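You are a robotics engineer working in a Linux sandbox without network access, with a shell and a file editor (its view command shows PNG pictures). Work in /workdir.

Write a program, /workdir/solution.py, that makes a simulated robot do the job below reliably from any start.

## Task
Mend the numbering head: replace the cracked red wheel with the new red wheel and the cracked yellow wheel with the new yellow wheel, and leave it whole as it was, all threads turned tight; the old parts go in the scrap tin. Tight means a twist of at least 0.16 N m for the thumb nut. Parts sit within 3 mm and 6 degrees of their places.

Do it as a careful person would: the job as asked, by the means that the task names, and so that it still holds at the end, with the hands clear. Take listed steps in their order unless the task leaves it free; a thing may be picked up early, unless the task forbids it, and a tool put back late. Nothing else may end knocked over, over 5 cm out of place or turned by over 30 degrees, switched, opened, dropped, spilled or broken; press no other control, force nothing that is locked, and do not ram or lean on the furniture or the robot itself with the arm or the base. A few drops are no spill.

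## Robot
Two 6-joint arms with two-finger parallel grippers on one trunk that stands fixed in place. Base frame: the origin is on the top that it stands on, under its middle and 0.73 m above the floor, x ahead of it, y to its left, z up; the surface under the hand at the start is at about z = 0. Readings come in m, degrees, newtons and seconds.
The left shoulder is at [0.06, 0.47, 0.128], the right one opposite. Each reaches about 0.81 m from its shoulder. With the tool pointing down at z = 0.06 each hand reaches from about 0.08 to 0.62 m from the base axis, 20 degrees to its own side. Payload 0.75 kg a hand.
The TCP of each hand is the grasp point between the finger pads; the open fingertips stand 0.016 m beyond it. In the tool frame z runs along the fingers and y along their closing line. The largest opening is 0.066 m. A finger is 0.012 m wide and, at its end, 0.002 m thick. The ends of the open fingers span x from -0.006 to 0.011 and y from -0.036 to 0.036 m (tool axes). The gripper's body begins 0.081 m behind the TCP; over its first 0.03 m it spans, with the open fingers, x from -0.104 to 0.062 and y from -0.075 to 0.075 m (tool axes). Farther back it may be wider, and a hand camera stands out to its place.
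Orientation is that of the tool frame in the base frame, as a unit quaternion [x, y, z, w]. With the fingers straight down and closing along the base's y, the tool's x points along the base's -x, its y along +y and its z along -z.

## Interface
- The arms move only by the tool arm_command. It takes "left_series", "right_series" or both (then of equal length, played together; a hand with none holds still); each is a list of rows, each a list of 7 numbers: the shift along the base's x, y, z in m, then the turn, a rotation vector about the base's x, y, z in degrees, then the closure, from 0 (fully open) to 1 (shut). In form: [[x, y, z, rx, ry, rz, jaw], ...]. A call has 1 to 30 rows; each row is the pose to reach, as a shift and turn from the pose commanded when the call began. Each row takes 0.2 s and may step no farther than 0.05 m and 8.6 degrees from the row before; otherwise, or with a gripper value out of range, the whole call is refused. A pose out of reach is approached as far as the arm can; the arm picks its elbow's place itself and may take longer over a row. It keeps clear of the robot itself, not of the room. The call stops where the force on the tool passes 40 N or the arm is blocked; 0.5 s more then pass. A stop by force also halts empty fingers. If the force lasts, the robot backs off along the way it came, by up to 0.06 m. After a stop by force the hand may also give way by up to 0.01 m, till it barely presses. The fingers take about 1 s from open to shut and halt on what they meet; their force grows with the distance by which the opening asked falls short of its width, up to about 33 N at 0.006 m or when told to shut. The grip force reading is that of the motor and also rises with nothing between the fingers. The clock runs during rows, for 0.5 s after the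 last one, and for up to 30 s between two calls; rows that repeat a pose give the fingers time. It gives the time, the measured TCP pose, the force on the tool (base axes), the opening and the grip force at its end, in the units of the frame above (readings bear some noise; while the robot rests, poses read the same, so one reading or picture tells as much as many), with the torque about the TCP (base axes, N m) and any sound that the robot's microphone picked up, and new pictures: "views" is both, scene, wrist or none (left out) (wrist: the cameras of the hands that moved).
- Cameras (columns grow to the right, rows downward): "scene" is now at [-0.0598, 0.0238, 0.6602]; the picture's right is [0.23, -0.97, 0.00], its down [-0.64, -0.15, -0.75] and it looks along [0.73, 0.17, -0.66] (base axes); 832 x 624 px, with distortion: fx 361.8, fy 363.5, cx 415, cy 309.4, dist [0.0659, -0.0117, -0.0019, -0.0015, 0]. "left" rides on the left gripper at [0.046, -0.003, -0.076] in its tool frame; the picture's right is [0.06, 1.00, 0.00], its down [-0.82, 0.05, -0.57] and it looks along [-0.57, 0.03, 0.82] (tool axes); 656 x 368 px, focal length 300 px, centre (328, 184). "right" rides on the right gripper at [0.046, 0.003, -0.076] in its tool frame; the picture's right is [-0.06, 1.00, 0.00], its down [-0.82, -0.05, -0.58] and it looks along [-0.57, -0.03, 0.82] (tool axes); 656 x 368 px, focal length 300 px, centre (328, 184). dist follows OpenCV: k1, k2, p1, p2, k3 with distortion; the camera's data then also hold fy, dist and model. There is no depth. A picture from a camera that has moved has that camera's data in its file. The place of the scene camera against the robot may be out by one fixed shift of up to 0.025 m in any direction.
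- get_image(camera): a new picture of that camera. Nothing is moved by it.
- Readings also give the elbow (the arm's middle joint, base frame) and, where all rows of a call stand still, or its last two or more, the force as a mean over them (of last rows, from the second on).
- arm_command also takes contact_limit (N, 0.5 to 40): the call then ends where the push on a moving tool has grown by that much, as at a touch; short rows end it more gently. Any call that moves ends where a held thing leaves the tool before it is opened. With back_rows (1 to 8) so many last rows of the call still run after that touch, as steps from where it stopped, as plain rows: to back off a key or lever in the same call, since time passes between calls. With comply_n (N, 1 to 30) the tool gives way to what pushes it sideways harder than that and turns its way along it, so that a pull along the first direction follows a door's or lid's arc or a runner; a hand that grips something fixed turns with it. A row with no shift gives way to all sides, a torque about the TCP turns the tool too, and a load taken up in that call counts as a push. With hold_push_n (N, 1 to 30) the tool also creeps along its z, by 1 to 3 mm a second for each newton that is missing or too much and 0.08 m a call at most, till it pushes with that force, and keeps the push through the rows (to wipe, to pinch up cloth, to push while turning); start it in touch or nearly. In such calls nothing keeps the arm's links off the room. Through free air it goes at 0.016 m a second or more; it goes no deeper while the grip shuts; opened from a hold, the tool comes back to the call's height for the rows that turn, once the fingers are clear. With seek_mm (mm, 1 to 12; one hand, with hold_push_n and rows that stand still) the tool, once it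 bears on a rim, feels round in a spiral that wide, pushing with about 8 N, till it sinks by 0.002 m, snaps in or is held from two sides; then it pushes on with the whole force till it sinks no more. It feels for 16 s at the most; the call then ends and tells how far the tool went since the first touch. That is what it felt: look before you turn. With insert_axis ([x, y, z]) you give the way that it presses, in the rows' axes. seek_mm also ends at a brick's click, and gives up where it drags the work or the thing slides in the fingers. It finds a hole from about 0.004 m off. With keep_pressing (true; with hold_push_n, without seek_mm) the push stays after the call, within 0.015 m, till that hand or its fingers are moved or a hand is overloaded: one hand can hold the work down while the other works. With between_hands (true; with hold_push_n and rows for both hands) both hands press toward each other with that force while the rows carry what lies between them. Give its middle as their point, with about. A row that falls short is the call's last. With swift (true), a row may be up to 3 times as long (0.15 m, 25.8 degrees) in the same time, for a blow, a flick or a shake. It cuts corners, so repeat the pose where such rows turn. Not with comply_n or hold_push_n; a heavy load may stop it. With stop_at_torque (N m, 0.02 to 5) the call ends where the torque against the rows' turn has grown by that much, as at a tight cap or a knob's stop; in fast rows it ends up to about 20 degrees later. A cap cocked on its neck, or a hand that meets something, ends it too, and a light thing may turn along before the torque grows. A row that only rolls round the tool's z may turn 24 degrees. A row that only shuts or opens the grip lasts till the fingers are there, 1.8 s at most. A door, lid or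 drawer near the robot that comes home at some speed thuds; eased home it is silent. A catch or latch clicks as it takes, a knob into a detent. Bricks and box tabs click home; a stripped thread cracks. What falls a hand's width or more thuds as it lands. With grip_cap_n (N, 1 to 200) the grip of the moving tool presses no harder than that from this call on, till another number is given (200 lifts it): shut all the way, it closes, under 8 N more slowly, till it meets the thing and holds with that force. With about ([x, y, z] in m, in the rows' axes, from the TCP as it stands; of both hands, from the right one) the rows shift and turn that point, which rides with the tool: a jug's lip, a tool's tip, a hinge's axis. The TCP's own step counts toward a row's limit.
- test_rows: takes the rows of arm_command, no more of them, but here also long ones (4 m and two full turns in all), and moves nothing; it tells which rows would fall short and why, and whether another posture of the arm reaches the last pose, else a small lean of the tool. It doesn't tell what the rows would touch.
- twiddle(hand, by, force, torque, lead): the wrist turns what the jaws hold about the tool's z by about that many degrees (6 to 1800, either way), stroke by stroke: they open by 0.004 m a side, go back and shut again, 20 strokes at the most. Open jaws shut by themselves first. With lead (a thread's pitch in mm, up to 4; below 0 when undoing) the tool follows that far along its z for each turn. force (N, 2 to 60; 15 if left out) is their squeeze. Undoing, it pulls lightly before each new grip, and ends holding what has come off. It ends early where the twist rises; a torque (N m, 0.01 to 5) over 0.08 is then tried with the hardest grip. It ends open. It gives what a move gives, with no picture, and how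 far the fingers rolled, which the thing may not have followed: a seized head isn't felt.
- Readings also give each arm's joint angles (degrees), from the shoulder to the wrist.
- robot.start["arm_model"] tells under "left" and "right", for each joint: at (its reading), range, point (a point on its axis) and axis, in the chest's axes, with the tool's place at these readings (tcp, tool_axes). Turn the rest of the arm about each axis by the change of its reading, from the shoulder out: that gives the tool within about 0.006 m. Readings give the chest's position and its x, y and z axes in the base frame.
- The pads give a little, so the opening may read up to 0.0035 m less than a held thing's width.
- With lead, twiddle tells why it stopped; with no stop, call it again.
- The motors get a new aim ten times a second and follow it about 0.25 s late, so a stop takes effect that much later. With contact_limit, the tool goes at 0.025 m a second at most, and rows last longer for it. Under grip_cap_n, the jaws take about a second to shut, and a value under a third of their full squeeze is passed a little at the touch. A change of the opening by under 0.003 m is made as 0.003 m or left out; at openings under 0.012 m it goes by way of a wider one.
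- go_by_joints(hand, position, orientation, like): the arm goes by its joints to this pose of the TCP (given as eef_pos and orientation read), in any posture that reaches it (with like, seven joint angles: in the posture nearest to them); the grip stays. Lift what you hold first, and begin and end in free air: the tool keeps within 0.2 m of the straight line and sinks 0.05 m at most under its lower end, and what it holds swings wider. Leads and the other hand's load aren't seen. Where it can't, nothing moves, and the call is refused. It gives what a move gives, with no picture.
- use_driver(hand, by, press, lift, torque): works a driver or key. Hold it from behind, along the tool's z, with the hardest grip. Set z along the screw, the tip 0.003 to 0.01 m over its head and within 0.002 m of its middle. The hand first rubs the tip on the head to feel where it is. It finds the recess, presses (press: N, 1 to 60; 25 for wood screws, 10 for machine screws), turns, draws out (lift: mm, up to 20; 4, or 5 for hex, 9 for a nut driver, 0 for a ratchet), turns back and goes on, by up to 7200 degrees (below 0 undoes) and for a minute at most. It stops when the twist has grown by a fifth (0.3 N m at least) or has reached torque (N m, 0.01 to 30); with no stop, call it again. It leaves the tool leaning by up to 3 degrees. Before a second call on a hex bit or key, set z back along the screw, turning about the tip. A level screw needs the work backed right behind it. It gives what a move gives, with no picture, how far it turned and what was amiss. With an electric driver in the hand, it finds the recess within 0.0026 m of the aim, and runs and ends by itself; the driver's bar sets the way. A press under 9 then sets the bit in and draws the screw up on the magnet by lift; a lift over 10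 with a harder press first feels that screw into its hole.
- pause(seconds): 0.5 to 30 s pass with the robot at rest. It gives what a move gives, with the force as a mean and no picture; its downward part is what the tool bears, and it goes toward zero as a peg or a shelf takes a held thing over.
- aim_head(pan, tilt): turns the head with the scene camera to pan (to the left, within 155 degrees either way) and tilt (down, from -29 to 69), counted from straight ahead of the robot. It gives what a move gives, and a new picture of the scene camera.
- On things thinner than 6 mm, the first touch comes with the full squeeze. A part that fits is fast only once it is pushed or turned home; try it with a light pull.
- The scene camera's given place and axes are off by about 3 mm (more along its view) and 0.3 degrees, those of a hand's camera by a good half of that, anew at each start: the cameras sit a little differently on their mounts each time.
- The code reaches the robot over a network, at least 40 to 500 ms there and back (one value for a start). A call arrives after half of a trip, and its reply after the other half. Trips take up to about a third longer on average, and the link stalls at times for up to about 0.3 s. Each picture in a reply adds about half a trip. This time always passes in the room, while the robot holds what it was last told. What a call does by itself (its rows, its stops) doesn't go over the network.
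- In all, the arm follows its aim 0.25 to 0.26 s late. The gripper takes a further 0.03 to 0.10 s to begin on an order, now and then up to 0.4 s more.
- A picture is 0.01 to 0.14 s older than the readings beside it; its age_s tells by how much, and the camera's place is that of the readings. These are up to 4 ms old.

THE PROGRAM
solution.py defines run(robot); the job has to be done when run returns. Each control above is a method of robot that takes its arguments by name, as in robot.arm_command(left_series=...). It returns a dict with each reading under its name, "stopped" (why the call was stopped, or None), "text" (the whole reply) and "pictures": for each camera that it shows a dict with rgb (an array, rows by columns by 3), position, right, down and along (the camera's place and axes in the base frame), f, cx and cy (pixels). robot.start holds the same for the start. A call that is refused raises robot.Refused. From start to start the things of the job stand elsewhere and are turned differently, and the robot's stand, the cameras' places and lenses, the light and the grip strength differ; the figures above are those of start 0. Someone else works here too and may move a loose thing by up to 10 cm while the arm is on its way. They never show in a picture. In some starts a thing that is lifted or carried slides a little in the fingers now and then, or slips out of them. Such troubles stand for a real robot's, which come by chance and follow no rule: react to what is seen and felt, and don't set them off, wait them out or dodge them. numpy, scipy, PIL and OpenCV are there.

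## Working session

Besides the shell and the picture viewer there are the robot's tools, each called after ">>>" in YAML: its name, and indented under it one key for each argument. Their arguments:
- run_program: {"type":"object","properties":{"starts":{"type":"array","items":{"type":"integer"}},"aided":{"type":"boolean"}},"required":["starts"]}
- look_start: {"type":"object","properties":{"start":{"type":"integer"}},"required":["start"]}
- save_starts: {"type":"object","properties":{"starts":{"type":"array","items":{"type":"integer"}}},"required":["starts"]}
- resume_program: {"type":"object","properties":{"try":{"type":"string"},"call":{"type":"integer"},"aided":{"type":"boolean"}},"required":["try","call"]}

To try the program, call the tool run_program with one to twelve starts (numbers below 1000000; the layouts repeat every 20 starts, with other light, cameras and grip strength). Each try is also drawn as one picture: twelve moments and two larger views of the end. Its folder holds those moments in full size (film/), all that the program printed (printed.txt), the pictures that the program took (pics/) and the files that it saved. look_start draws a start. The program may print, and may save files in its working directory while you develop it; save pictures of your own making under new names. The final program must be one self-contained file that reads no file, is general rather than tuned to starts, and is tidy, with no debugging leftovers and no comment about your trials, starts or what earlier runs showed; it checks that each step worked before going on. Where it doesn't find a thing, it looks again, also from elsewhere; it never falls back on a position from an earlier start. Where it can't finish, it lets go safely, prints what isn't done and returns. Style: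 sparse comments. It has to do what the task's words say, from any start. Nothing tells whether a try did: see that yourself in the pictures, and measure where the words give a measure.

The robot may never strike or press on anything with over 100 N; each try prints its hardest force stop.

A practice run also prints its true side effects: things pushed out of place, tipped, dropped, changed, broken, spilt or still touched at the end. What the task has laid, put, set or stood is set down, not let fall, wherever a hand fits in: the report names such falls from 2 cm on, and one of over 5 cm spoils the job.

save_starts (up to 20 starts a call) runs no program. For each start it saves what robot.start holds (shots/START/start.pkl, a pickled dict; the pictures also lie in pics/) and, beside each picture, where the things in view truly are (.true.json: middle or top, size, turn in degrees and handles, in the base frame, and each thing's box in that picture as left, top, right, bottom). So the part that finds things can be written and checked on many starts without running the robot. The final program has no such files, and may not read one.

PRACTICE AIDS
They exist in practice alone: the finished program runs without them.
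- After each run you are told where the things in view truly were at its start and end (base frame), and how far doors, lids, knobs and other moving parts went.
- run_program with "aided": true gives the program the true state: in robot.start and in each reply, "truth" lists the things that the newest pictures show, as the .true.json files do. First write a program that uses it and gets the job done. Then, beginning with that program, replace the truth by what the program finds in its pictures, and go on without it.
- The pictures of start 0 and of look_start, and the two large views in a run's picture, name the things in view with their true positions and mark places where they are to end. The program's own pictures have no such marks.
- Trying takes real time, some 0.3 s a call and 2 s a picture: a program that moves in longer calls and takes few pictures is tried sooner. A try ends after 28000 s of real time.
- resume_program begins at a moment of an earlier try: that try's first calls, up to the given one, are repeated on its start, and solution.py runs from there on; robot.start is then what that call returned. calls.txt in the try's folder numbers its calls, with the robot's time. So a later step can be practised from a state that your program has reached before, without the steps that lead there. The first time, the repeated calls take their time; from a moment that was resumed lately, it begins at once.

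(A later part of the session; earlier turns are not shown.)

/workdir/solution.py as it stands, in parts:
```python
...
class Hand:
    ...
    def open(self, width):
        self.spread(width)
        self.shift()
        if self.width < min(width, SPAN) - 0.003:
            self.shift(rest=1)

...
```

```bash
cd /workdir && sed -n 331,640p src/e_job.py; cat src/z_log.py; cat dev/ed.py dev/lib.py dev/lg.py dev/vs.py
```

```text
        raise Trouble(f'the {part.name} cannot be gripped as needed')

    def best_grip(self, hand, part, yaws):
        best, room = self.easiest(hand, [self.place(part) @ part.grip(yaw, self.s) for yaw in yaws],
                                  part.opening(self.s), part)
        log('  grip', yaws[best], 'room', room)
        return yaws[best], room

    def put_aside(self, hand, taker):
        """Lays the held part on bare baize, within reach of the hand that will take it next."""
        part = hand.part
        log('== put aside', part.name)
        spots = self.board_points(0.045, 0.0125)
        spots[:, 2] = self.head[2, 3]
        space = np.vstack([circle(0.015, 0.005, 4), circle(0.045, 0.005, 16), circle(0.07, 0.1, 24)])
        lack = np.array([max(h.lack(down(0, p + [0, 0, 0.03])) for h in (hand, taker)) for p in spots])
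        score = (self.clearance(spots[:, None] + space).clip(max=0.03) - 2 * (lack + 0.005).clip(0)
                 - (-0.33 - lack).clip(0) - 0.03 * np.linalg.norm(spots - self.head[:3, 3], axis=1))
        for _ in range(4):
            spot = spots[score.argmax()]
            tools = [down(a, spot + [0, 0, 0.02]) for a in range(0, 360, 15)]
            tool = tools[self.easiest(hand, tools, part.opening(self.s))[0]]
            if self.bare(self.glance(hand, tool), spot):
                break
            score -= np.linalg.norm(spots - spot, axis=1) < 0.06
        self.travel(hand, tool)
        self.lower(hand, tool, spot[2], hand.width + 0.016)
        part.at = None if lean(part.at) > 45 else levelled(part.at)
        tell(part.name)

    def bare(self, view, spot):
        points = spot + np.vstack([circle(r, 0.005, round(r * 3000)) for r in np.arange(0.003, 0.045, 0.002)])
        uv = view.pixels(points[self.beyond(points) < -0.03])
        edges = np.linalg.norm(sample(view.grain, uv), axis=1) * view.is_free(uv) > 0.55
        keep(view, name='bare', uv=uv[view.is_free(uv)][::5], q=edges.mean())
        log('  bare', view.n, edges.mean(), view.is_free(uv).mean())
        return edges.mean() < 0.03

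    def lower(self, hand, tool, floor, opening):
        """Lowers the held part at the tool's place until it touches the floor, and lets go."""
        part = hand.part
        corners = np.vstack([solid.points for solid in part.solids]) * self.s
        tool = hand.within_reach(tool)
        tool = up(floor - apply(tool @ hand.hold, corners)[:, 2].min()) @ tool
        if hand.T[2, 3] > tool[2, 3] + 0.06:
            hand.settle(up(0.04) @ tool, 0.005, 0.02, 4, tries=2)
        hand.settle(up(0.012) @ tool, 0.003, 0.005, 2, tries=3)
        for _ in range(3):
            if hand.shift([0, 0, -0.03], step=0.004, contact_limit=5) and hand.T[2, 3] < tool[2, 3] + 0.008:
                break
        else:
            raise Trouble(f'something is in the way of the {part.name}')
        log('  down', (hand.T[2, 3] - tool[2, 3]) / MM, show(hand.T @ hand.hold))
        part.at = hand.T @ hand.hold
        self.release(hand, opening)
        self.doubt = None
        hand.rise(hand.T[2, 3] + 0.04)

    # The steps of the job

    def strip(self, part):
        if part in self.stack:
            self.take_off(part)
            taker = self.reacher(self.worker, self.berth(part), 0.02) if part.cracked else self.worker
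            if part.cracked and taker is self.worker:
                self.scrap(part)
            else:
                self.put_aside(self.worker, taker)

    def berth(self, part):
        """The end of the tin that is free for a cracked wheel."""
        ends = [self.tin @ pose([side * (self.tin_size[0] * MM / 2 - 0.037), 0, 0]) for side in (-1, 1)]
        inside = [other.at for other in self.parts if other is not part and other.at is not None and self.in_tin(other.at)]
        return max(ends, key=lambda end: apart(end, inside[0] if inside else self.head))

    def scrap(self, part):
        if part in self.scrapped:
            return
        hand = self.worker if self.worker.part is part else self.reacher(self.worker, self.berth(part), 0.02)
        if hand.part is not part:
            self.get(hand, part)
        if hand.part is part:
            log('== scrap', part.name)
            self.lay_in_tin(hand)
            W = self.recognise(hand.look(), part, part.at, 0.03)
            if W is None or not self.in_tin(W):
                raise Trouble(f'the {part.name} does not lie in the tin')
            part.at = W
            tell(part.name, 'scrap tin')
        self.scrapped.append(part)

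    def lay_in_tin(self, hand):
        part = hand.part
        for _ in range(3):
            tools = [self.berth(part) @ down(a, [0, 0, 0.025]) for a in (0, 180)]
            yaw = 180 * self.easiest(hand, tools, hand.width + 0.008)[0]
            view = self.glance(hand, self.tin @ down(yaw) @ pose([0.035, 0, 0]))
            solids = tin(*self.tin_size)
            score, W = search(view, solids, self.tin, 1, 0.025, range(-6, 7, 2))[0]
            W, q = fit(view, solids, W, 1, ((0.01, 0.01, 0.004), (1.5, 1.5, 3)))
            trace(view, 'tin', solids, W, 1, q)
            log('  tin score', score)
            if q + score > 1.0:
                break
            self.find_tin(self.scene(), range(0, 180, 10))
        else:
            raise Trouble('the tin is not where it was')
        self.tin = self.on_board(W[:2, 3], heading(W))
        self.travel(hand, self.berth(part) @ down(yaw))
        hand.settle(self.berth(part) @ down(yaw, [0, 0, 0.07]), 0.004, 0.01, 3, tries=3)
        view = self.see_held(hand)
        W, q = max((fit(view, solids, self.tin @ pose([0, y, z]), 1, ((0.001, 0.004, 0.004), (1, 1, 2)), (8, 4))
                    for y in np.arange(-0.009, 0.01, 0.003) for z in (-0.005, 0, 0.005)), key=quality)
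        trace(view, 'tin', solids, W, 1, q)
        if q < 0.4:
            raise Trouble('the tin is not where it was')
        self.tin = self.on_board(W[:2, 3], heading(W))
        hand.settle(self.berth(part) @ down(yaw, [0, 0, 0.052]), 0.002, 0.005, 2, tries=3)
        self.lower(hand, self.berth(part) @ down(yaw, [0, 0, 0.025]), self.tin[2, 3] + 0.004, hand.width + 0.008)

    def mount(self, part):
        hand = self.worker
        if part in self.stack:
            self.grasp_on_shaft(part)
        else:
            self.get(hand, part)
            self.bring_over_shaft()
        self.slide_down(part.seat)
        self.release(hand, part.opening(self.s))
        hand.rise(hand.T[2, 3] + 0.035)
        seen = self.see_on_shaft(self.see_head(), part, [part.seat], (-10, 0, 10))
        tell(part.name, 'service block')
        if not seen or part.level > part.seat + 2.5 or abs(part.turn) > 3.5:
            raise Trouble(f'the {part.name} does not sit right')
        part.level, self.doubt = part.seat, None

    def bring_over_shaft(self):
        hand, part = self.worker, self.worker.part
        log('== bring', part.name)
        self.doubt = part
        view, solids = self.glance(hand, self.on_shaft(SHAFT_TOP) @ inv(hand.hold)), self.head_solids()
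        start = search(view, solids, self.head, self.s, 0.012, (-3, 0, 3))[0][1]
        W, q = fit(view, solids, start, self.s, (0.004, (1, 1, 2)), (6, 3))
        trace(view, 'head', solids, W, self.s, q)
        if q < 0.5:
            raise Trouble('the head is not where it was')
        self.travel(hand, self.on_shaft(SHAFT_TOP) @ inv(hand.hold))
        hand.settle(self.on_shaft(SHAFT_TOP + 15) @ inv(hand.hold), 0.002, 0.005, 1, tries=3)
        self.see_held(hand)
        if lean(hand.hold) > 12 or np.linalg.norm((hand.hold - hand.taken)[:3, 3]) > 0.006:
            raise Trouble(f'the {part.name} has slid in the fingers')
        hand.settle(self.on_shaft(SHAFT_TOP + 4) @ inv(hand.hold), 0.0008, 0.0025, 1, tries=4)

    def slide_down(self, seat):
        """Lowers the held part along the shaft, feeling for the way where it catches."""
        hand, part = self.worker, self.worker.part
        searches = 0
        for _ in range(24):
            d, w = hand.off(self.on_shaft(seat) @ inv(hand.hold))
            step = 0.005 if self.height() > 92 else 0.014
            hand.shift([*0.6 * d[:2], -np.clip(0.002 - d[2], 0.002, step)], w / 2, step=0.006)
            log('  rel', show(inv(self.head) @ hand.T @ hand.hold), 'level', self.height(), 'seat', seat)
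            if self.height() < seat + 2.2 and hand.force[2] > 4.5 or self.height() < seat - 4:
                if part not in self.stack:
                    self.stack.append(part)
                part.level, part.turn = seat, 0.0
                return
            if hand.force[2] > 6:
                searches += 1
                if searches > 3:
                    break
                hand.shift(rest=3, hold_push_n=6, seek_mm=4 if self.height() > SHAFT_TOP - 3 else 2)
        self.draw()
        raise Trouble(f'the {part.name} does not go down the shaft')

    def nut_yaw(self, twist):
        return self.worker.bearing(self.head) + twist - heading(self.head)

    def regrip(self, twist):
        """Lets go of the nut, winds the wrist back and takes it again."""
        hand = self.worker
        self.release(hand, self.nut.opening(self.s))
        hand.roll(twist - hand.twist(hand.T))
        self.sight(hand, self.nut)
        grip = self.nut.grip(self.nut_yaw(twist), self.s)
        hand.settle(up(0.001) @ self.place(self.nut) @ grip, 0.0015, 0.0025, 3, tries=3)
        self.clasp(hand, self.nut, grip)

    def unscrew(self):
        hand = self.worker
        self.doubt = self.nut
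        self.grasp(hand, self.nut, self.nut_yaw(-160))
        for stroke in range(14):
            hand.roll(160 - hand.twist(hand.T))
            if self.nut.level > THREAD_TOP - 1.8 or stroke > 5:
                z = hand.T[2, 3]
                hand.shift([0, 0, 0.036], step=0.00125, contact_limit=4)
                if hand.T[2, 3] > z + 0.005 and hand.force[2] > -6:
                    return
            self.regrip(-160)
        raise Trouble('the thumb nut does not come off')

    def screw_on(self):
        hand = self.worker
        if self.nut in self.stack:
            self.doubt = self.nut
            self.grasp(hand, self.nut, self.nut_yaw(160))
        else:
            self.get(hand, self.nut)
            turn = yawed(heading(inv(hand.hold)[:3, :3] @ DOWN) - self.nut_yaw(145))
            hand.hold, hand.taken = hand.hold @ turn, hand.taken @ turn
            self.bring_over_shaft()
            self.slide_down(THREAD_TOP)
        log('== screw')
        for _ in range(14):
            stop = hand.roll(-160 - hand.twist(hand.T), turn=23 if self.nut.level > self.nut.seat + 3 else 11,
                             stop_at_torque=0.12)
            if stop:
                for _ in range(8):
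                    hand.roll(-2, rest=2)
                    if hand.torque[2] > 0.3:
                        break
                if hand.torque[2] > 0.22:
                    break
            self.regrip(160)
            tell(self.nut.name)
            if self.nut.level > THREAD_TOP - 1.5:
                hand.shift([0, 0, -0.02], step=0.002, contact_limit=4)
        self.release(hand, self.nut.opening(self.s))
        hand.rise(hand.T[2, 3] + 0.03)
        self.sight(hand, self.nut)
        self.doubt = None

    def recover(self):
        """Leaves both hands empty and clear, and finds out what became of the part that was being handled."""
        for hand in self.hands:
            part = hand.part
            if part is not None and part not in self.stack:
                hand.part = None
                hand.shift(rest=1)
                if hand.width > hand.full - 0.008:
                    hand.part = part
                    self.put_aside(hand, hand)
                    self.doubt = part
                    continue
                part.at = self.on_board(hand.T[:2, 3])
                part.oriented = part.shape is not wheel
            if not hand.parked:
                self.release(hand, max(hand.width, hand.full + 0.012))
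                hand.rise(self.cruise())
        if self.doubt is not None:
            self.inspect(self.doubt)
            self.doubt = None

    def inspect(self, part):
        """Measures the head anew and looks whether the part is on its shaft."""
        rest = [other for other in self.stack if other is not part]
        self.stack, part.level = rest + [part], part.seat
        try:
            if self.see_on_shaft(self.find_head(), part, np.arange(part.seat, SHAFT_TOP + 1, 4), (-12, 0, 12)):
                part.at = None
                return
        except Trouble:
            pass
        self.stack = rest
        self.find_head()

    def attempt(self, step, *args):
        for tries in range(5):
            try:
                if tries:
                    self.recover()
                return step(*args)
            except (Trouble, self.robot.Refused) as trouble:
                reason = trouble
                log('TROUBLE', trouble)
                budget()
        raise Trouble(reason)

    def run(self):
        steps = [('find the things', self.survey)]
        steps += [(f'take off the {part.name}', self.strip, part) for part in self.stack[:0:-1]]
        steps += [(f'scrap the {part.name}', self.scrap, part) for part in (self.old_red, self.old_yellow)]
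        steps += [(f'put on the {part.name}', self.mount, part) for part in (self.red, self.blue, self.yellow, self.plate)]
        steps += [('tighten the thumb nut', self.screw_on)]
        try:
            while steps:
                log('=====', steps[0][0])
                self.attempt(*steps[0][1:])
                steps.pop(0)
        except Trouble as trouble:
            print(f'Stopped, as {trouble}. Not done: ' + ', '.join(step[0] for step in steps) + '.')
        self.doubt = None
        try:
            self.attempt(self.withdraw)
        except Trouble as trouble:
            print(f'The hands are not clear, as {trouble}.')

    def withdraw(self):
        self.recover()
        for hand in self.hands:
            self.park(hand)


def run(robot):
    Job(robot).run()


import pickle, time, traceback, os
np.set_printoptions(precision=2, suppress=True, linewidth=220)
_LOG = open('log.txt', 'a')
_N = {'call': 0, 'truth': None}
def log(*a):
    print(*[round(float(x), 3) if isinstance(x, (float, np.floating)) else x for x in a], file=_LOG, flush=True)
def show(T):
    return None if T is None else [round(float(v), 1) for v in (*T[:3, 3] * 1000, *np.degrees(T[:2, 2]), heading(T if T[2, 2] > 0 else T[:3, :3] @ DOWN))]
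def tell(*names):
    if _N['truth']: log('TRUTH', [(t['name'], t['centre'], t['yaw'], t['tilt']) for t in _N['truth'] if t['name'] in names and 'tilt' in t])
class Spy:
    def __init__(self, robot):
        self.r = robot; self.start = robot.start; self.Refused = robot.Refused; _N['truth'] = robot.start.get('truth')
    def __getattr__(self, name):
        f = getattr(self.r, name)
        def call(**kw):
            _N['call'] += 1
            try:
                r = f(**kw)
            except self.Refused as e:
                log('  #%d REFUSED' % _N['call'], name, str(e)[:300]); raise
            if r.get('truth') is not None and r.get('pictures'): _N['truth'] = r['truth']
            if 't' in r and name != 'get_image':
                for side in ('left', 'right'):
                    rows = kw.get(side + '_series')
                    if rows or kw.get('hand') == side:
                        R = Rotation.from_quat(r[side + '_orientation']).as_matrix()
                        z = R[:, 2]
                        log('  #%d %.0f' % (_N['call'], r['t']), side[0].upper(), ('%dr' % len(rows), np.r_[np.array(rows[-1][:3]) * 1000, rows[-1][3:6]].round(1).tolist()) if rows else name,
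                            '> p', (np.array(r[side + '_eef_pos']) * 1000).round(1).tolist(), 'z', np.degrees(z[:2]).round(1).tolist(), 'y%.1f' % heading(R @ DOWN), 'F', np.round(r.get(side + '_mean force', r[side + '_contact_force']), 1).tolist(), 'T%.2f' % r[side + '_wrist_torque'][2],
                            'w%.1f/%.0f' % (r[side + '_gripper_width'] * 1000, r[side + '_gripper_force']), rows and {k: v for k, v in kw.items() if 'series' not in k} or '', r['stopped'] or '',
                            {k: v for k, v in r.items() if not k.startswith(('left_', 'right_', 'chest', 'head', 'text', 'truth', 'pictures', 'left joints', 'right joints', 'stopped')) and k != 't'} or '')
            for p in (r.get('pictures') or {}).values(): p['n'] = _N['call']
            return r
        return call
_View = View.__init__
def _view(self, pic):
    _View(self, pic); self.n = pic.get('n', 0); self.pic = {k: v for k, v in pic.items() if k != 'rgb'}; self.raw = pic['rgb']; self.truth = _N['truth']
View.__init__ = _view
def keep(view, **meta):
    os.makedirs('v', exist_ok=True)
    f = 'v/%04d' % view.n
    if not os.path.exists(f + '.png'): cv2.imwrite(f + '.png', view.raw[..., ::-1])
    with open(f + '.pkl', 'ab') as o: pickle.dump(dict(meta, pic=view.pic, T=view.T, truth=view.truth, free=cv2.imencode('.png', view.free)[1]), o)
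def trace(view, name, solids, W, s, q, **meta):
    uv = outline(view, solids, W, s)[1]
    keep(view, name=name, W=W, s=s, q=q, uv=uv[view.is_free(uv)].astype(np.float32), **meta)
    log('  see', view.n, name, 'q%.2f' % q, show(W))
def budget():
    _N['bad'] = _N.get('bad', 0) + 1
    if _N['bad'] > BUDGET: raise RuntimeError('budget')
BUDGET = 2
_run = run
def run(robot):
    t0, c0 = time.time(), time.process_time()
    try:
        _run(Spy(robot))
    except Exception:
        log(traceback.format_exc()); print(traceback.format_exc()[-300:])
    log('REAL', time.time() - t0, 'CPU', time.process_time() - c0, time.strftime('%X'))
def sub(f,a,b):
    f='/workdir/src/'+{'a':'a_geom','b':'b_vision','c':'c_hand','d':'d_bench','e':'e_job','z':'z_log'}[f]+'.py'
    s=open(f).read(); assert s.count(a)==1,(f,a,s.count(a)); open(f,'w').write(s.replace(a,b))
def redef(f,name,new):
    import re
    f='/workdir/src/'+{'a':'a_geom','b':'b_vision','c':'c_hand','d':'d_bench','e':'e_job','z':'z_log'}[f]+'.py'
    L=open(f).read().split('\n'); i=[k for k,l in enumerate(L) if re.match(r'\s*(def|class) '+name+r'\b',l)]; assert len(i)==1,(name,i); i=i[0]
    ind=len(L[i])-len(L[i].lstrip()); j=i+1
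    while j<len(L) and (not L[j].strip() or len(L[j])-len(L[j].lstrip())>ind): j+=1
    if new:
        while not L[j-1].strip(): j-=1
    open(f,'w').write('\n'.join(L[:i]+(new.strip('\n').split('\n') if new else [])+L[j:]))
import sys,pickle,glob,json,os,time
sys.path.insert(0,'/workdir/dev')
from dbg import sheet
for _f in sorted(glob.glob('/workdir/src/[a-y]_*.py')): exec(compile(open(_f).read(),_f,'exec'))
np.set_printoptions(precision=2,suppress=True,linewidth=200)
def log(*a): pass
def trace(*a,**k): pass
def keep(*a,**k): pass
def tell(*a): pass
def show(T): return None if T is None else [round(float(v),1) for v in (*T[:3,3]*1000,*np.degrees(T[:2,2]),heading(T if T[2,2]>0 else T[:3,:3]@DOWN))]
def metas(run,n):
    f=open(f'/workdir/runs/{run}/v/{n:04d}.pkl','rb'); out=[]
    while True:
        try: out.append(pickle.load(f))
        except EOFError: return out
def load(run,n,m):
    v=View(dict(m['pic'],rgb=cv2.imread(f'/workdir/runs/{run}/v/{n:04d}.png')[...,::-1].copy()))
    v.free=cv2.imdecode(m['free'],0); v.T=m['T']; v.n=n; v.run=run; return v
def records(pat):
    for d in sorted(glob.glob('/workdir/runs/'+pat)):
        run=os.path.basename(d)
        for f in sorted(glob.glob(d+'/v/*.pkl')):
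            n=int(f[-8:-4])
            for m in metas(run,n): yield run,n,m
def truth(run): return pickle.load(open(f'/workdir/runs/{run}/truth.pkl','rb'))
def things(k,c='scene'): return {t['name']:t for t in json.load(open(f'/workdir/shots/{k}/pics/000_{c}.true.json'))['things'] if 'tilt' in t}
def draw(v,items=(),text='',sc=1,box=None):
    im=cv2.resize((255*(v.rgb/255)**0.75).astype(np.uint8),None,fx=sc,fy=sc,interpolation=cv2.INTER_CUBIC)
    for k,it in enumerate(items):
        uv=it if isinstance(it,np.ndarray) else outline(v,*it)[1]
        for u,w in uv[v.is_free(uv)]:
            x,y=int(round((u+.5)*sc-.5)),int(round((w+.5)*sc-.5)); d=2 if sc>1 else 1
            im[y:y+d,x:x+d]=[(0,255,0),(0,255,255),(255,0,255),(255,255,0)][k%4]
    if box is not None:
        b=(np.array(box)*sc).astype(int).clip(0); im=im[b[1]:b[3],b[0]:b[2]].copy()
    cv2.putText(im,text,(4,14),0,0.45,(255,255,255),1); return im
def save(ims,cols): sheet(ims,cols,'/workdir/pics/m.png')
import sys,re
f=sys.argv[1]; a=int(sys.argv[2]) if len(sys.argv)>2 else 0; b=int(sys.argv[3]) if len(sys.argv)>3 else 10**9
n=0; out=[]
for l in open(f'runs/{f}/log.txt'):
    m=re.match(r'\s+#(\d+)',l)
    if m: n=int(m.group(1))
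    if not a<=n<=b: continue
    l=l.rstrip()
    if 'aim-read' in l and out: out[-1]+=' A'+re.sub(r'\s+',' ',l.split('aim-read')[1]); continue
    l=re.sub(r'(?<![\d.])-?0\.0(?!\d)','0',l).replace(', ',' ').replace("'","")
    l=re.sub(r'\s+',' ',l); l=re.sub(r'\{stopped in.*','',l)
    out.append(l)
print('\n'.join(x[:230] for x in out))
import sys,pickle,cv2,numpy as np
sys.path.insert(0,'/workdir/dev')
from dbg import sheet
def metas(run,n):
    f=open(f'/workdir/runs/{run}/v/{n:04d}.pkl','rb'); out=[]
    while True:
        try: out.append(pickle.load(f))
        except EOFError: return out
def draw(run,n,box=None,sc=2):
    im=cv2.imread(f'/workdir/runs/{run}/v/{n:04d}.png')[...,::-1]
    im=(255*(im/255)**0.75).astype(np.uint8)
    im=cv2.resize(im,None,fx=sc,fy=sc,interpolation=cv2.INTER_CUBIC)
    txt=f'{run} {n}'
    for k,m in enumerate(metas(run,n)):
        if 'q' in m: txt+=' q%.2f'%m['q']
        for u,v in m.get('uv',[]):
            x,y=int(round((u+.5)*sc-.5)),int(round((v+.5)*sc-.5))
            if 0<=x<im.shape[1]-1 and 0<=y<im.shape[0]-1: im[y:y+(2 if sc>1 else 1),x:x+(2 if sc>1 else 1)]=[(0,255,0),(0,255,255),(255,0,255),(255,255,0)][k%4]
    if box: im=im[int(box[1]*sc):int(box[3]*sc),int(box[0]*sc):int(box[2]*sc)].copy()
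    cv2.putText(im,txt,(4,14),0,0.45,(255,255,255),1)
    return im
if __name__=='__main__':
    sc=float(sys.argv[1]); cols=int(sys.argv[2]); box=None if sys.argv[3]=='-' else list(map(int,sys.argv[3].split(',')))
    ims=[]
    for a in sys.argv[4:]:
        if a.isdigit(): ims.append(draw(run,int(a),box,sc))
        else: run=a
    sheet(ims,cols,'/workdir/pics/m.png')
```

```bash
cd /workdir && cat > dev/mk.sh <<'EOF'
#!/bin/bash
cd /workdir && cat src/[a-e]_*.py src/z_log.py > solution.py && python -c "import ast;ast.parse(open('solution.py').read())" && (python -m pyflakes solution.py 2>/dev/null | head; true)
EOF
chmod +x dev/mk.sh; dev/mk.sh; wc solution.py
```

```text
 1412  8188 66171 solution.py
```

View /workdir/start0/pics/000_scene.png

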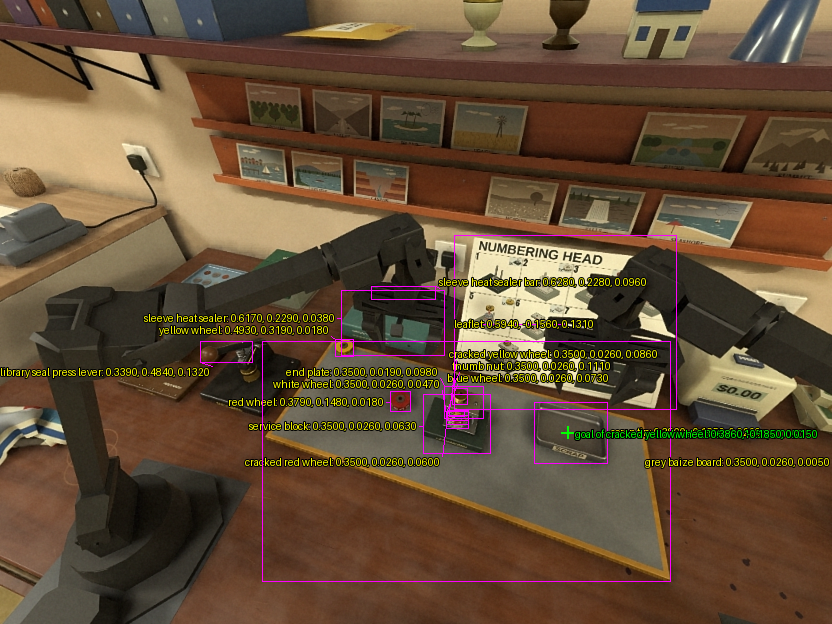

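>>> run_program:
  starts: [0,1,2,3]
  aided: true

```text
start 0: the program ran to its end; ended at 343 s after 253 calls; force stops 0; side effects: none; picture: runs/014_start0/film.png
truly, at the start (base frame, m): white wheel middle [0.35, 0.026, 0.047], turned -95.0 degrees; red wheel middle [0.379, 0.148, 0.018], turned -86.0 degrees; blue wheel middle [0.35, 0.026, 0.073], turned -95.0 degrees; yellow wheel middle [0.493, 0.319, 0.018], turned 40.0 degrees; end plate middle [0.35, 0.019, 0.098], turned -95.0 degrees; thumb nut middle [0.35, 0.026, 0.111], turned -95.0 degrees; cracked red wheel middle [0.35, 0.026, 0.06], turned -95.0 degrees; cracked yellow wheel middle [0.35, 0.026, 0.086], turned -95.0 degrees; scrap tin top [0.386, -0.185, 0.015], turned -95.0 degrees; scrap tin middle [0.386, -0.185, 0.022], turned -95.0 degrees; service block middle [0.35, 0.026, 0.063], turned -95.0 degrees; grey baize board middle [0.35, 0.026, 0.005], turned -95.0 degrees; leaflet middle [0.594, -0.156, 0.131], turned -91.0 degrees; sleeve heat sealer bar middle [0.628, 0.228, 0.096], turned to -0.0 degrees (shut 0.0, open 24.0); sleeve heat sealer middle [0.617, 0.229, 0.038], turned -95.0 degrees; library seal press lever middle [0.339, 0.484, 0.132], turned to -0.0 degrees (shut 0.0, open 26.0)
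truly, at the end (base frame, m): white wheel middle [0.35, 0.027, 0.047], turned -95.0 degrees; red wheel middle [0.379, 0.148, 0.018], turned -86.0 degrees; blue wheel middle [0.357, 0.276, 0.018], turned -73.0 degrees; yellow wheel middle [0.493, 0.319, 0.018], turned 40.0 degrees; end plate middle [0.453, 0.215, 0.016], turned -77.0 degrees; thumb nut middle [0.289, 0.206, 0.018], turned -82.0 degrees; cracked red wheel middle [0.385, -0.21, 0.022], turned 67.0 degrees; cracked yellow wheel middle [0.278, -0.149, 0.018], turned 176.0 degrees; scrap tin top [0.386, -0.185, 0.015], turned -95.0 degrees; library seal press lever middle [0.339, 0.484, 0.132], turned to -0.0 degrees (shut 0.0, open 26.0); scrap tin middle [0.386, -0.185, 0.022], turned -95.0 degrees; library seal press seal die middle [0.366, 0.482, 0.058], slid to -0.0 (shut 0.0, open 0.016); service block middle [0.35, 0.027, 0.063], turned -95.0 degrees; leaflet middle [0.594, -0.156, 0.131], turned -91.0 degrees; grey baize board middle [0.35, 0.026, 0.005], turned -95.0 degrees; library seal press middle [0.366, 0.482, 0.05], turned -95.0 degrees
truly, parts that move: sleeve heat sealer bar turns from 0 (shut) to 24 (open) degrees: -0 at the start, -0 to -0 on the way, -0 at the end; library seal press lever turns from 0 (shut) to 26 (open) degrees: -0 at the start, -0 to -0 on the way, -0 at the end; library seal press seal die slides from 0 (shut) to 16 (open) mm: -0 at the start, -0 to -0 on the way, -0 at the end; postage printer print key slides from 0 (shut) to 3 (open) mm: -0 at the start, -0 to -0 on the way, -0 at the end; coin counting bank zero key slides from 0 (shut) to 3 (open) mm: -0 at the start, -0 to -0 on the way, -0 at the end; numbering press knob turns from 0 (shut) to 18 (open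) degrees: -0 at the start, -0 to -0 on the way, -0 at the end; hole punch lever turns from 0 (shut) to 20 (open) degrees: -0 at the start, -0 to -0 on the way, -0 at the end
ttempt(*steps[0][1:])
    ~~~~~~~~~~~~^^^^^^^^^^^^^^^
  File "solution.py", line 1321, in attempt
    budget()
    ~~~~~~^^
  File "solution.py", line 1403, in budget
    if _N['bad'] > BUDGET: raise RuntimeError('budget')
                           ^^^^^^^^^^^^^^^^^^^^^^^^^^^^
RuntimeError: budget

start 1: the program ran to its end; ended at 315 s after 230 calls; force stops 0; side effects: head cracked red is still touched; picture: runs/014_start1/film.png
truly, at the start (base frame, m): white wheel middle [0.341, 0.149, 0.042], turned -87.0 degrees; red wheel middle [0.378, 0.26, 0.013], turned -123.0 degrees; blue wheel middle [0.341, 0.149, 0.069], turned -87.0 degrees; yellow wheel middle [0.333, 0.478, 0.013], turned 148.0 degrees; end plate middle [0.342, 0.141, 0.094], turned -87.0 degrees; thumb nut middle [0.341, 0.149, 0.107], turned -87.0 degrees; cracked red wheel middle [0.341, 0.149, 0.055], turned -87.0 degrees; cracked yellow wheel middle [0.341, 0.149, 0.082], turned -87.0 degrees; scrap tin top [0.401, -0.05, 0.01], turned -87.0 degrees; scrap tin middle [0.401, -0.05, 0.018], turned -87.0 degrees; library seal press lever middle [0.27, 0.601, 0.128], turned to -0.0 degrees (shut 0.0, open 26.0); service block middle [0.341, 0.149, 0.058], turned -87.0 degrees; grey baize board middle [0.341, 0.149, 0.001], turned -87.0 degrees; sleeve heat sealer bar middle [0.59, 0.386, 0.091], turned to -0.0 degrees (shut 0.0, open 24.0); library seal press seal die middle [0.297, 0.603, 0.054], slid to -0.0 (shut 0.0, open 0.016); sleeve heat sealer middle [0.58, 0.385, 0.033], turned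 -87.0 degrees
truly, at the end (base frame, m): white wheel middle [0.342, 0.15, 0.042], turned -87.0 degrees; red wheel middle [0.378, 0.26, 0.013], turned -123.0 degrees; blue wheel middle [0.334, 0.348, 0.013], turned -58.0 degrees; end plate middle [0.273, 0.018, 0.011], turned -92.0 degrees; thumb nut middle [0.263, 0.271, 0.014], turned -27.0 degrees; cracked red wheel middle [0.284, -0.002, 0.023], turned 79.0 degrees; cracked yellow wheel middle [0.276, -0.066, 0.013], turned -104.0 degrees; scrap tin middle [0.401, -0.05, 0.018], turned -87.0 degrees; service block middle [0.342, 0.15, 0.058], turned -87.0 degrees; grey baize board middle [0.341, 0.149, 0.001], turned -87.0 degrees; numbering press knob middle [0.342, -0.546, 0.07], turned to -0.0 degrees (shut 0.0, open 18.0); numbering press middle [0.346, -0.546, 0.038], turned -87.0 degrees; leaflet middle [0.6, 0.001, 0.134], turned -90.0 degrees; postage printer print key middle [0.599, -0.325, 0.125], slid to -0.0 (shut 0.0, open 0.003); postage printer middle [0.611, -0.324, 0.058], turned -87.0 degrees; postcard bundle middle [0.645, -0.548, 0.05], turned -106.0 degrees
truly, parts that move: library seal press lever turns from 0 (shut) to 26 (open) degrees: -0 at the start, -0 to -0 on the way, -0 at the end; sleeve heat sealer bar turns from 0 (shut) to 24 (open) degrees: -0 at the start, -0 to -0 on the way, -0 at the end; library seal press seal die slides from 0 (shut) to 16 (open) mm: -0 at the start, -0 to -0 on the way, -0 at the end; coin counting bank zero key slides from 0 (shut) to 3 (open) mm: -0 at the start, -0 to -0 on the way, -0 at the end; hole punch lever turns from 0 (shut) to 20 (open) degrees: -0 at the start, -0 to -0 on the way, -0 at the end; numbering press knob turns from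 0 (shut) to 18 (open) degrees: -0 at the start, -0 to -0 on the way, -0 at the end; postage printer print key slides from 0 (shut) to 3 (open) mm: -0 at the start, -0 to -0 on the way, -0 at the end
ttempt(*steps[0][1:])
    ~~~~~~~~~~~~^^^^^^^^^^^^^^^
  File "solution.py", line 1321, in attempt
    budget()
    ~~~~~~^^
  File "solution.py", line 1403, in budget
    if _N['bad'] > BUDGET: raise RuntimeError('budget')
                           ^^^^^^^^^^^^^^^^^^^^^^^^^^^^
RuntimeError: budget

start 2: the program ran to its end; ended at 795 s after 541 calls; force stops 0; side effects: none; picture: runs/014_start2/film.png
truly, at the start (base frame, m): white wheel middle [0.325, 0.067, 0.04], turned -85.0 degrees; red wheel middle [0.299, 0.217, 0.012], turned -121.0 degrees; blue wheel middle [0.325, 0.067, 0.065], turned -85.0 degrees; yellow wheel middle [0.304, 0.402, 0.011], turned -169.0 degrees; end plate middle [0.326, 0.06, 0.089], turned -85.0 degrees; thumb nut middle [0.325, 0.067, 0.102], turned -85.0 degrees; cracked red wheel middle [0.325, 0.067, 0.053], turned -85.0 degrees; cracked yellow wheel middle [0.325, 0.067, 0.078], turned -85.0 degrees; scrap tin top [0.397, -0.126, 0.01], turned -85.0 degrees; numbering press knob middle [0.356, -0.628, 0.069], turned to -0.0 degrees (shut 0.0, open 18.0); service block middle [0.325, 0.067, 0.055], turned -85.0 degrees; postage printer print key middle [0.603, -0.395, 0.124], slid to -0.0 (shut 0.0, open 0.003); grey baize board middle [0.325, 0.067, 0.0], turned -85.0 degrees; numbering press middle [0.36, -0.627, 0.037], turned -85.0 degrees; postage printer middle [0.615, -0.394, 0.057], turned -85.0 degrees; sleeve heat sealer bar middle [0.564, 0.314, 0.091], turned to -0.0 degrees (shut 0.0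, open 24.0)
truly, at the end (base frame, m): white wheel middle [0.328, 0.07, 0.04], turned -79.0 degrees; red wheel middle [0.327, 0.07, 0.053], turned -81.0 degrees; blue wheel middle [0.327, 0.07, 0.065], turned -81.0 degrees; yellow wheel middle [0.328, 0.07, 0.078], turned -81.0 degrees; end plate middle [0.328, 0.063, 0.089], turned -81.0 degrees; thumb nut middle [0.328, 0.07, 0.102], turned 90.0 degrees; cracked red wheel middle [0.4, -0.152, 0.016], turned -175.0 degrees; cracked yellow wheel middle [0.398, -0.096, 0.016], turned 77.0 degrees; scrap tin top [0.398, -0.126, 0.01], turned -85.0 degrees; library seal press lever middle [0.249, 0.529, 0.127], turned to -0.0 degrees (shut 0.0, open 26.0); library seal press seal die middle [0.276, 0.53, 0.053], slid to -0.0 (shut 0.0, open 0.016); library seal press middle [0.276, 0.53, 0.044], turned -88.0 degrees; numbering press knob middle [0.356, -0.628, 0.069], turned to -0.0 degrees (shut 0.0, open 18.0); coin counting bank zero key middle [0.466, 0.592, 0.074], slid to -0.0 (shut 0.0, open 0.003); hole punch lever middle [0.222, 0.706, 0.069], turned to -0.0 degrees (shut 0.0, open 20.0); numbering press middle [0.36, -0.627, 0.037], turned -85.0 degrees
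truly, parts that move: numbering press knob turns from 0 (shut) to 18 (open) degrees: -0 at the start, -0 to -0 on the way, -0 at the end; postage printer print key slides from 0 (shut) to 3 (open) mm: -0 at the start, -0 to -0 on the way, -0 at the end; sleeve heat sealer bar turns from 0 (shut) to 24 (open) degrees: -0 at the start, -0 to -0 on the way, -0 at the end; library seal press lever turns from 0 (shut) to 26 (open) degrees: -0 at the start, -0 to -0 on the way, -0 at the end; library seal press seal die slides from 0 (shut) to 16 (open) mm: -0 at the start, -0 to -0 on the way, -0 at the end; coin counting bank zero key slides from 0 (shut) to 3 (open) mm: -0 at the start, -0 to -0 on the way, -0 at the end; hole punch lever turns from 0 (shut) to 20 (open) degrees: -0 at the start, -0 to -0 on the way, -0 at the end

start 3: the program ran to its end; ended at 360 s after 269 calls; force stops 0; side effects: head red is still touched; picture: runs/014_start3/film.png
truly, at the start (base frame, m): white wheel middle [0.325, -0.016, 0.041], turned -97.0 degrees; red wheel middle [0.346, 0.096, 0.012], turned -132.0 degrees; blue wheel middle [0.325, -0.016, 0.067], turned -97.0 degrees; yellow wheel middle [0.41, 0.283, 0.012], turned 18.0 degrees; end plate middle [0.324, -0.024, 0.092], turned -97.0 degrees; thumb nut middle [0.325, -0.016, 0.104], turned -97.0 degrees; cracked red wheel middle [0.325, -0.016, 0.054], turned -97.0 degrees; cracked yellow wheel middle [0.325, -0.016, 0.08], turned -97.0 degrees; scrap tin top [0.354, -0.223, 0.01], turned -97.0 degrees; scrap tin middle [0.354, -0.223, 0.017], turned -97.0 degrees; service block middle [0.325, -0.016, 0.057], turned -97.0 degrees; grey baize board middle [0.325, -0.016, 0.0], turned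 -97.0 degrees; leaflet middle [0.565, -0.18, 0.133], turned -98.0 degrees; sleeve heat sealer bar middle [0.61, 0.176, 0.091], turned to -0.0 degrees (shut 0.0, open 24.0); sleeve heat sealer middle [0.599, 0.177, 0.032], turned -97.0 degrees; library seal press lever middle [0.33, 0.442, 0.127], turned to -0.0 degrees (shut 0.0, open 26.0)
truly, at the end (base frame, m): white wheel middle [0.325, -0.017, 0.041], turned -97.0 degrees; red wheel middle [0.315, 0.049, 0.032], turned -93.0 degrees; blue wheel middle [0.401, -0.101, 0.012], turned 163.0 degrees; yellow wheel middle [0.41, 0.283, 0.012], turned 18.0 degrees; end plate middle [0.229, -0.232, 0.011], turned -105.0 degrees; thumb nut middle [0.24, -0.136, 0.013], turned -18.0 degrees; cracked red wheel middle [0.354, -0.205, 0.016], turned -79.0 degrees; cracked yellow wheel middle [0.348, -0.255, 0.016], turned -79.0 degrees; scrap tin top [0.354, -0.223, 0.01], turned -97.0 degrees; service block middle [0.326, -0.016, 0.057], turned -97.0 degrees; grey baize board middle [0.326, -0.016, 0.0], turned -97.0 degrees; postage printer print key middle [0.501, -0.526, 0.125], slid to -0.0 (shut 0.0, open 0.003); scrap tin middle [0.354, -0.223, 0.017], turned -97.0 degrees; sleeve heat sealer middle [0.599, 0.177, 0.032], turned -97.0 degrees; sleeve heat sealer bar middle [0.61, 0.176, 0.091], turned to -0.0 degrees (shut 0.0, open 24.0); leaflet middle [0.565, -0.18, 0.133], turned -98.0 degrees
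truly, parts that move: sleeve heat sealer bar turns from 0 (shut) to 24 (open) degrees: -0 at the start, -0 to -0 on the way, -0 at the end; library seal press lever turns from 0 (shut) to 26 (open) degrees: -0 at the start, -0 to -0 on the way, -0 at the end; library seal press seal die slides from 0 (shut) to 16 (open) mm: -0 at the start, -0 to -0 on the way, -0 at the end; postage printer print key slides from 0 (shut) to 3 (open) mm: -0 at the start, -0 to -0 on the way, -0 at the end; coin counting bank zero key slides from 0 (shut) to 3 (open) mm: -0 at the start, -0 to -0 on the way, -0 at the end; hole punch lever turns from 0 (shut) to 20 (open) degrees: -0 at the start, -0 to -0 on the way, -0 at the end; numbering press knob turns from 0 (shut) to 18 (open) degrees: -0 at the start, -0 to -0 on the way, -0 at the end
ttempt(*steps[0][1:])
    ~~~~~~~~~~~~^^^^^^^^^^^^^^^
  File "solution.py", line 1321, in attempt
    budget()
    ~~~~~~^^
  File "solution.py", line 1403, in budget
    if _N['bad'] > BUDGET: raise RuntimeError('budget')
                           ^^^^^^^^^^^^^^^^^^^^^^^^^^^^
RuntimeError: budget
```

```bash
cd /workdir; for k in 0 1 2 3; do echo "--- $k"; awk '/^  #/{n=$1" "$2} /^==|TROUBLE|REAL|GAUGE/{print n, $0}' runs/014_start$k/log.txt | cut -c1-150; done
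```

```text
--- 0
 ===== find the things
#11 18 GAUGE 0.963 [ 0.25  0.39 -0.66]
#15 26 ===== take off the thumb nut
#15 26 == grasp thumb nut left -123.966
#79 136 == put aside thumb nut
#87 147 ===== take off the end plate
#87 147 == grasp end plate left 180
#100 161 == put aside end plate
#109 172 ===== take off the cracked yellow wheel
#109 172 == grasp cracked yellow wheel left 162
#120 186 == put aside cracked yellow wheel
#129 197 ===== take off the blue wheel
#129 197 == grasp blue wheel left 162
#147 217 == put aside blue wheel
#152 225 TROUBLE the blue wheel slipped from the fingers
#157 233 ===== take off the cracked red wheel
#157 233 == grasp cracked red wheel left 18
#174 252 == put aside cracked red wheel
#188 268 ===== scrap the cracked red wheel
#193 277 == grasp cracked red wheel right 18
#208 292 == scrap cracked red wheel
#225 312 ===== scrap the cracked yellow wheel
#228 316 == grasp cracked yellow wheel right -90
#234 322 TROUBLE the cracked yellow wheel is not where it was
#241 328 == grasp cracked yellow wheel right -90
#250 337 == scrap cracked yellow wheel
#253 343 TROUBLE the cracked yellow wheel slipped from the fingers
#253 343 REAL 618.24 CPU 13.507 07:33:51
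--- 1
 ===== find the things
#11 17 GAUGE 0.976 [ 0.17  0.35 -0.19]
#15 23 ===== take off the thumb nut
#15 23 == grasp thumb nut left -123.25
#61 111 == put aside thumb nut
#70 122 ===== take off the end plate
#70 122 == grasp end plate left 180
#81 136 == put aside end plate
#90 148 ===== take off the cracked yellow wheel
#90 148 == grasp cracked yellow wheel left 162
#105 165 == put aside cracked yellow wheel
#114 176 ===== take off the blue wheel
#114 176 == grasp blue wheel left 162
#132 197 == put aside blue wheel
#141 208 ===== take off the cracked red wheel
#141 208 == grasp cracked red wheel left 162
#157 228 == put aside cracked red wheel
#175 249 TROUBLE something is in the way of the cracked red wheel
#176 250 == put aside cracked red wheel
#187 266 ===== scrap the cracked red wheel
#190 271 == grasp cracked red wheel left 162
#195 275 TROUBLE the cracked red wheel is not where it was
#201 281 == grasp cracked red wheel left -126
#212 291 == put aside cracked red wheel
#230 315 TROUBLE something is in the way of the cracked red wheel
#230 315 REAL 575.981 CPU 12.376 07:33:25
--- 2
 ===== find the things
#12 19 GAUGE 0.917 [-0.33 -0.47 -0.42]
#16 27 ===== take off the thumb nut
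#16 27 == grasp thumb nut left -133.557
#30 47 TROUBLE the thumb nut slipped from the fingers
#34 52 == grasp thumb nut left -133.072
#82 148 == put aside thumb nut
#91 161 ===== take off the end plate
#91 161 == grasp end plate left 0
#106 182 == put aside end plate
#115 195 ===== take off the cracked yellow wheel
#115 195 == grasp cracked yellow wheel left 18
#130 214 == put aside cracked yellow wheel
#140 228 ===== take off the blue wheel
#140 228 == grasp blue wheel left -18
#158 255 == put aside blue wheel
#167 268 ===== take off the cracked red wheel
#167 268 == grasp cracked red wheel left -18
#181 289 == put aside cracked red wheel
#199 312 ===== scrap the cracked red wheel
#205 324 == grasp cracked red wheel right -90
#220 340 == put aside cracked red wheel
#234 359 == grasp cracked red wheel right -90
#245 372 == scrap cracked red wheel
#258 388 ===== scrap the cracked yellow wheel
#261 393 == grasp cracked yellow wheel right 18
#275 408 == scrap cracked yellow wheel
#289 428 ===== put on the red wheel
#296 440 == grasp red wheel left -18
#308 453 == bring red wheel
#333 485 ===== put on the blue wheel
#336 489 == grasp blue wheel left -18
#348 502 == bring blue wheel
#371 536 ===== put on the yellow wheel
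#374 540 == grasp yellow wheel left -90
#383 550 == put aside yellow wheel
#397 570 == grasp yellow wheel left 18
#407 582 == bring yellow wheel
#432 622 ===== put on the end plate
#435 626 == grasp end plate left 0
#443 636 == bring end plate
#465 665 ===== tighten the thumb nut
#468 668 == grasp thumb nut left -60
#476 677 == bring thumb nut
#487 691 == screw
#541 795 REAL 1587.628 CPU 20.685 07:50:02
--- 3
 ===== find the things
#12 19 GAUGE 0.955 [-0.56  0.08  0.86]
#15 24 ===== take off the thumb nut
#15 24 == grasp thumb nut right -2.528
#65 114 == put aside thumb nut
#74 125 ===== take off the end plate
#74 125 == grasp end plate right 180
#85 138 == put aside end plate
#94 150 ===== take off the cracked yellow wheel
#94 150 == grasp cracked yellow wheel right 162
#109 168 == scrap cracked yellow wheel
#121 181 ===== take off the blue wheel
#121 181 == grasp blue wheel right -162
#134 197 == put aside blue wheel
#144 210 ===== take off the cracked red wheel
#144 210 == grasp cracked red wheel right 162
#157 226 == scrap cracked red wheel
#169 240 ===== scrap the cracked red wheel
#169 240 ===== scrap the cracked yellow wheel
#169 240 ===== put on the red wheel
#175 248 == grasp red wheel left 54
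#189 261 == put aside red wheel
#209 286 TROUBLE something is in the way of the red wheel
#210 287 == put aside red wheel
#226 313 == grasp red wheel left 54
#232 318 TROUBLE the red wheel is not where it was
#238 324 == grasp red wheel left -126
#249 335 == put aside red wheel
#269 360 TROUBLE something is in the way of the red wheel
#269 360 REAL 654.324 CPU 14.079 07:34:27
```

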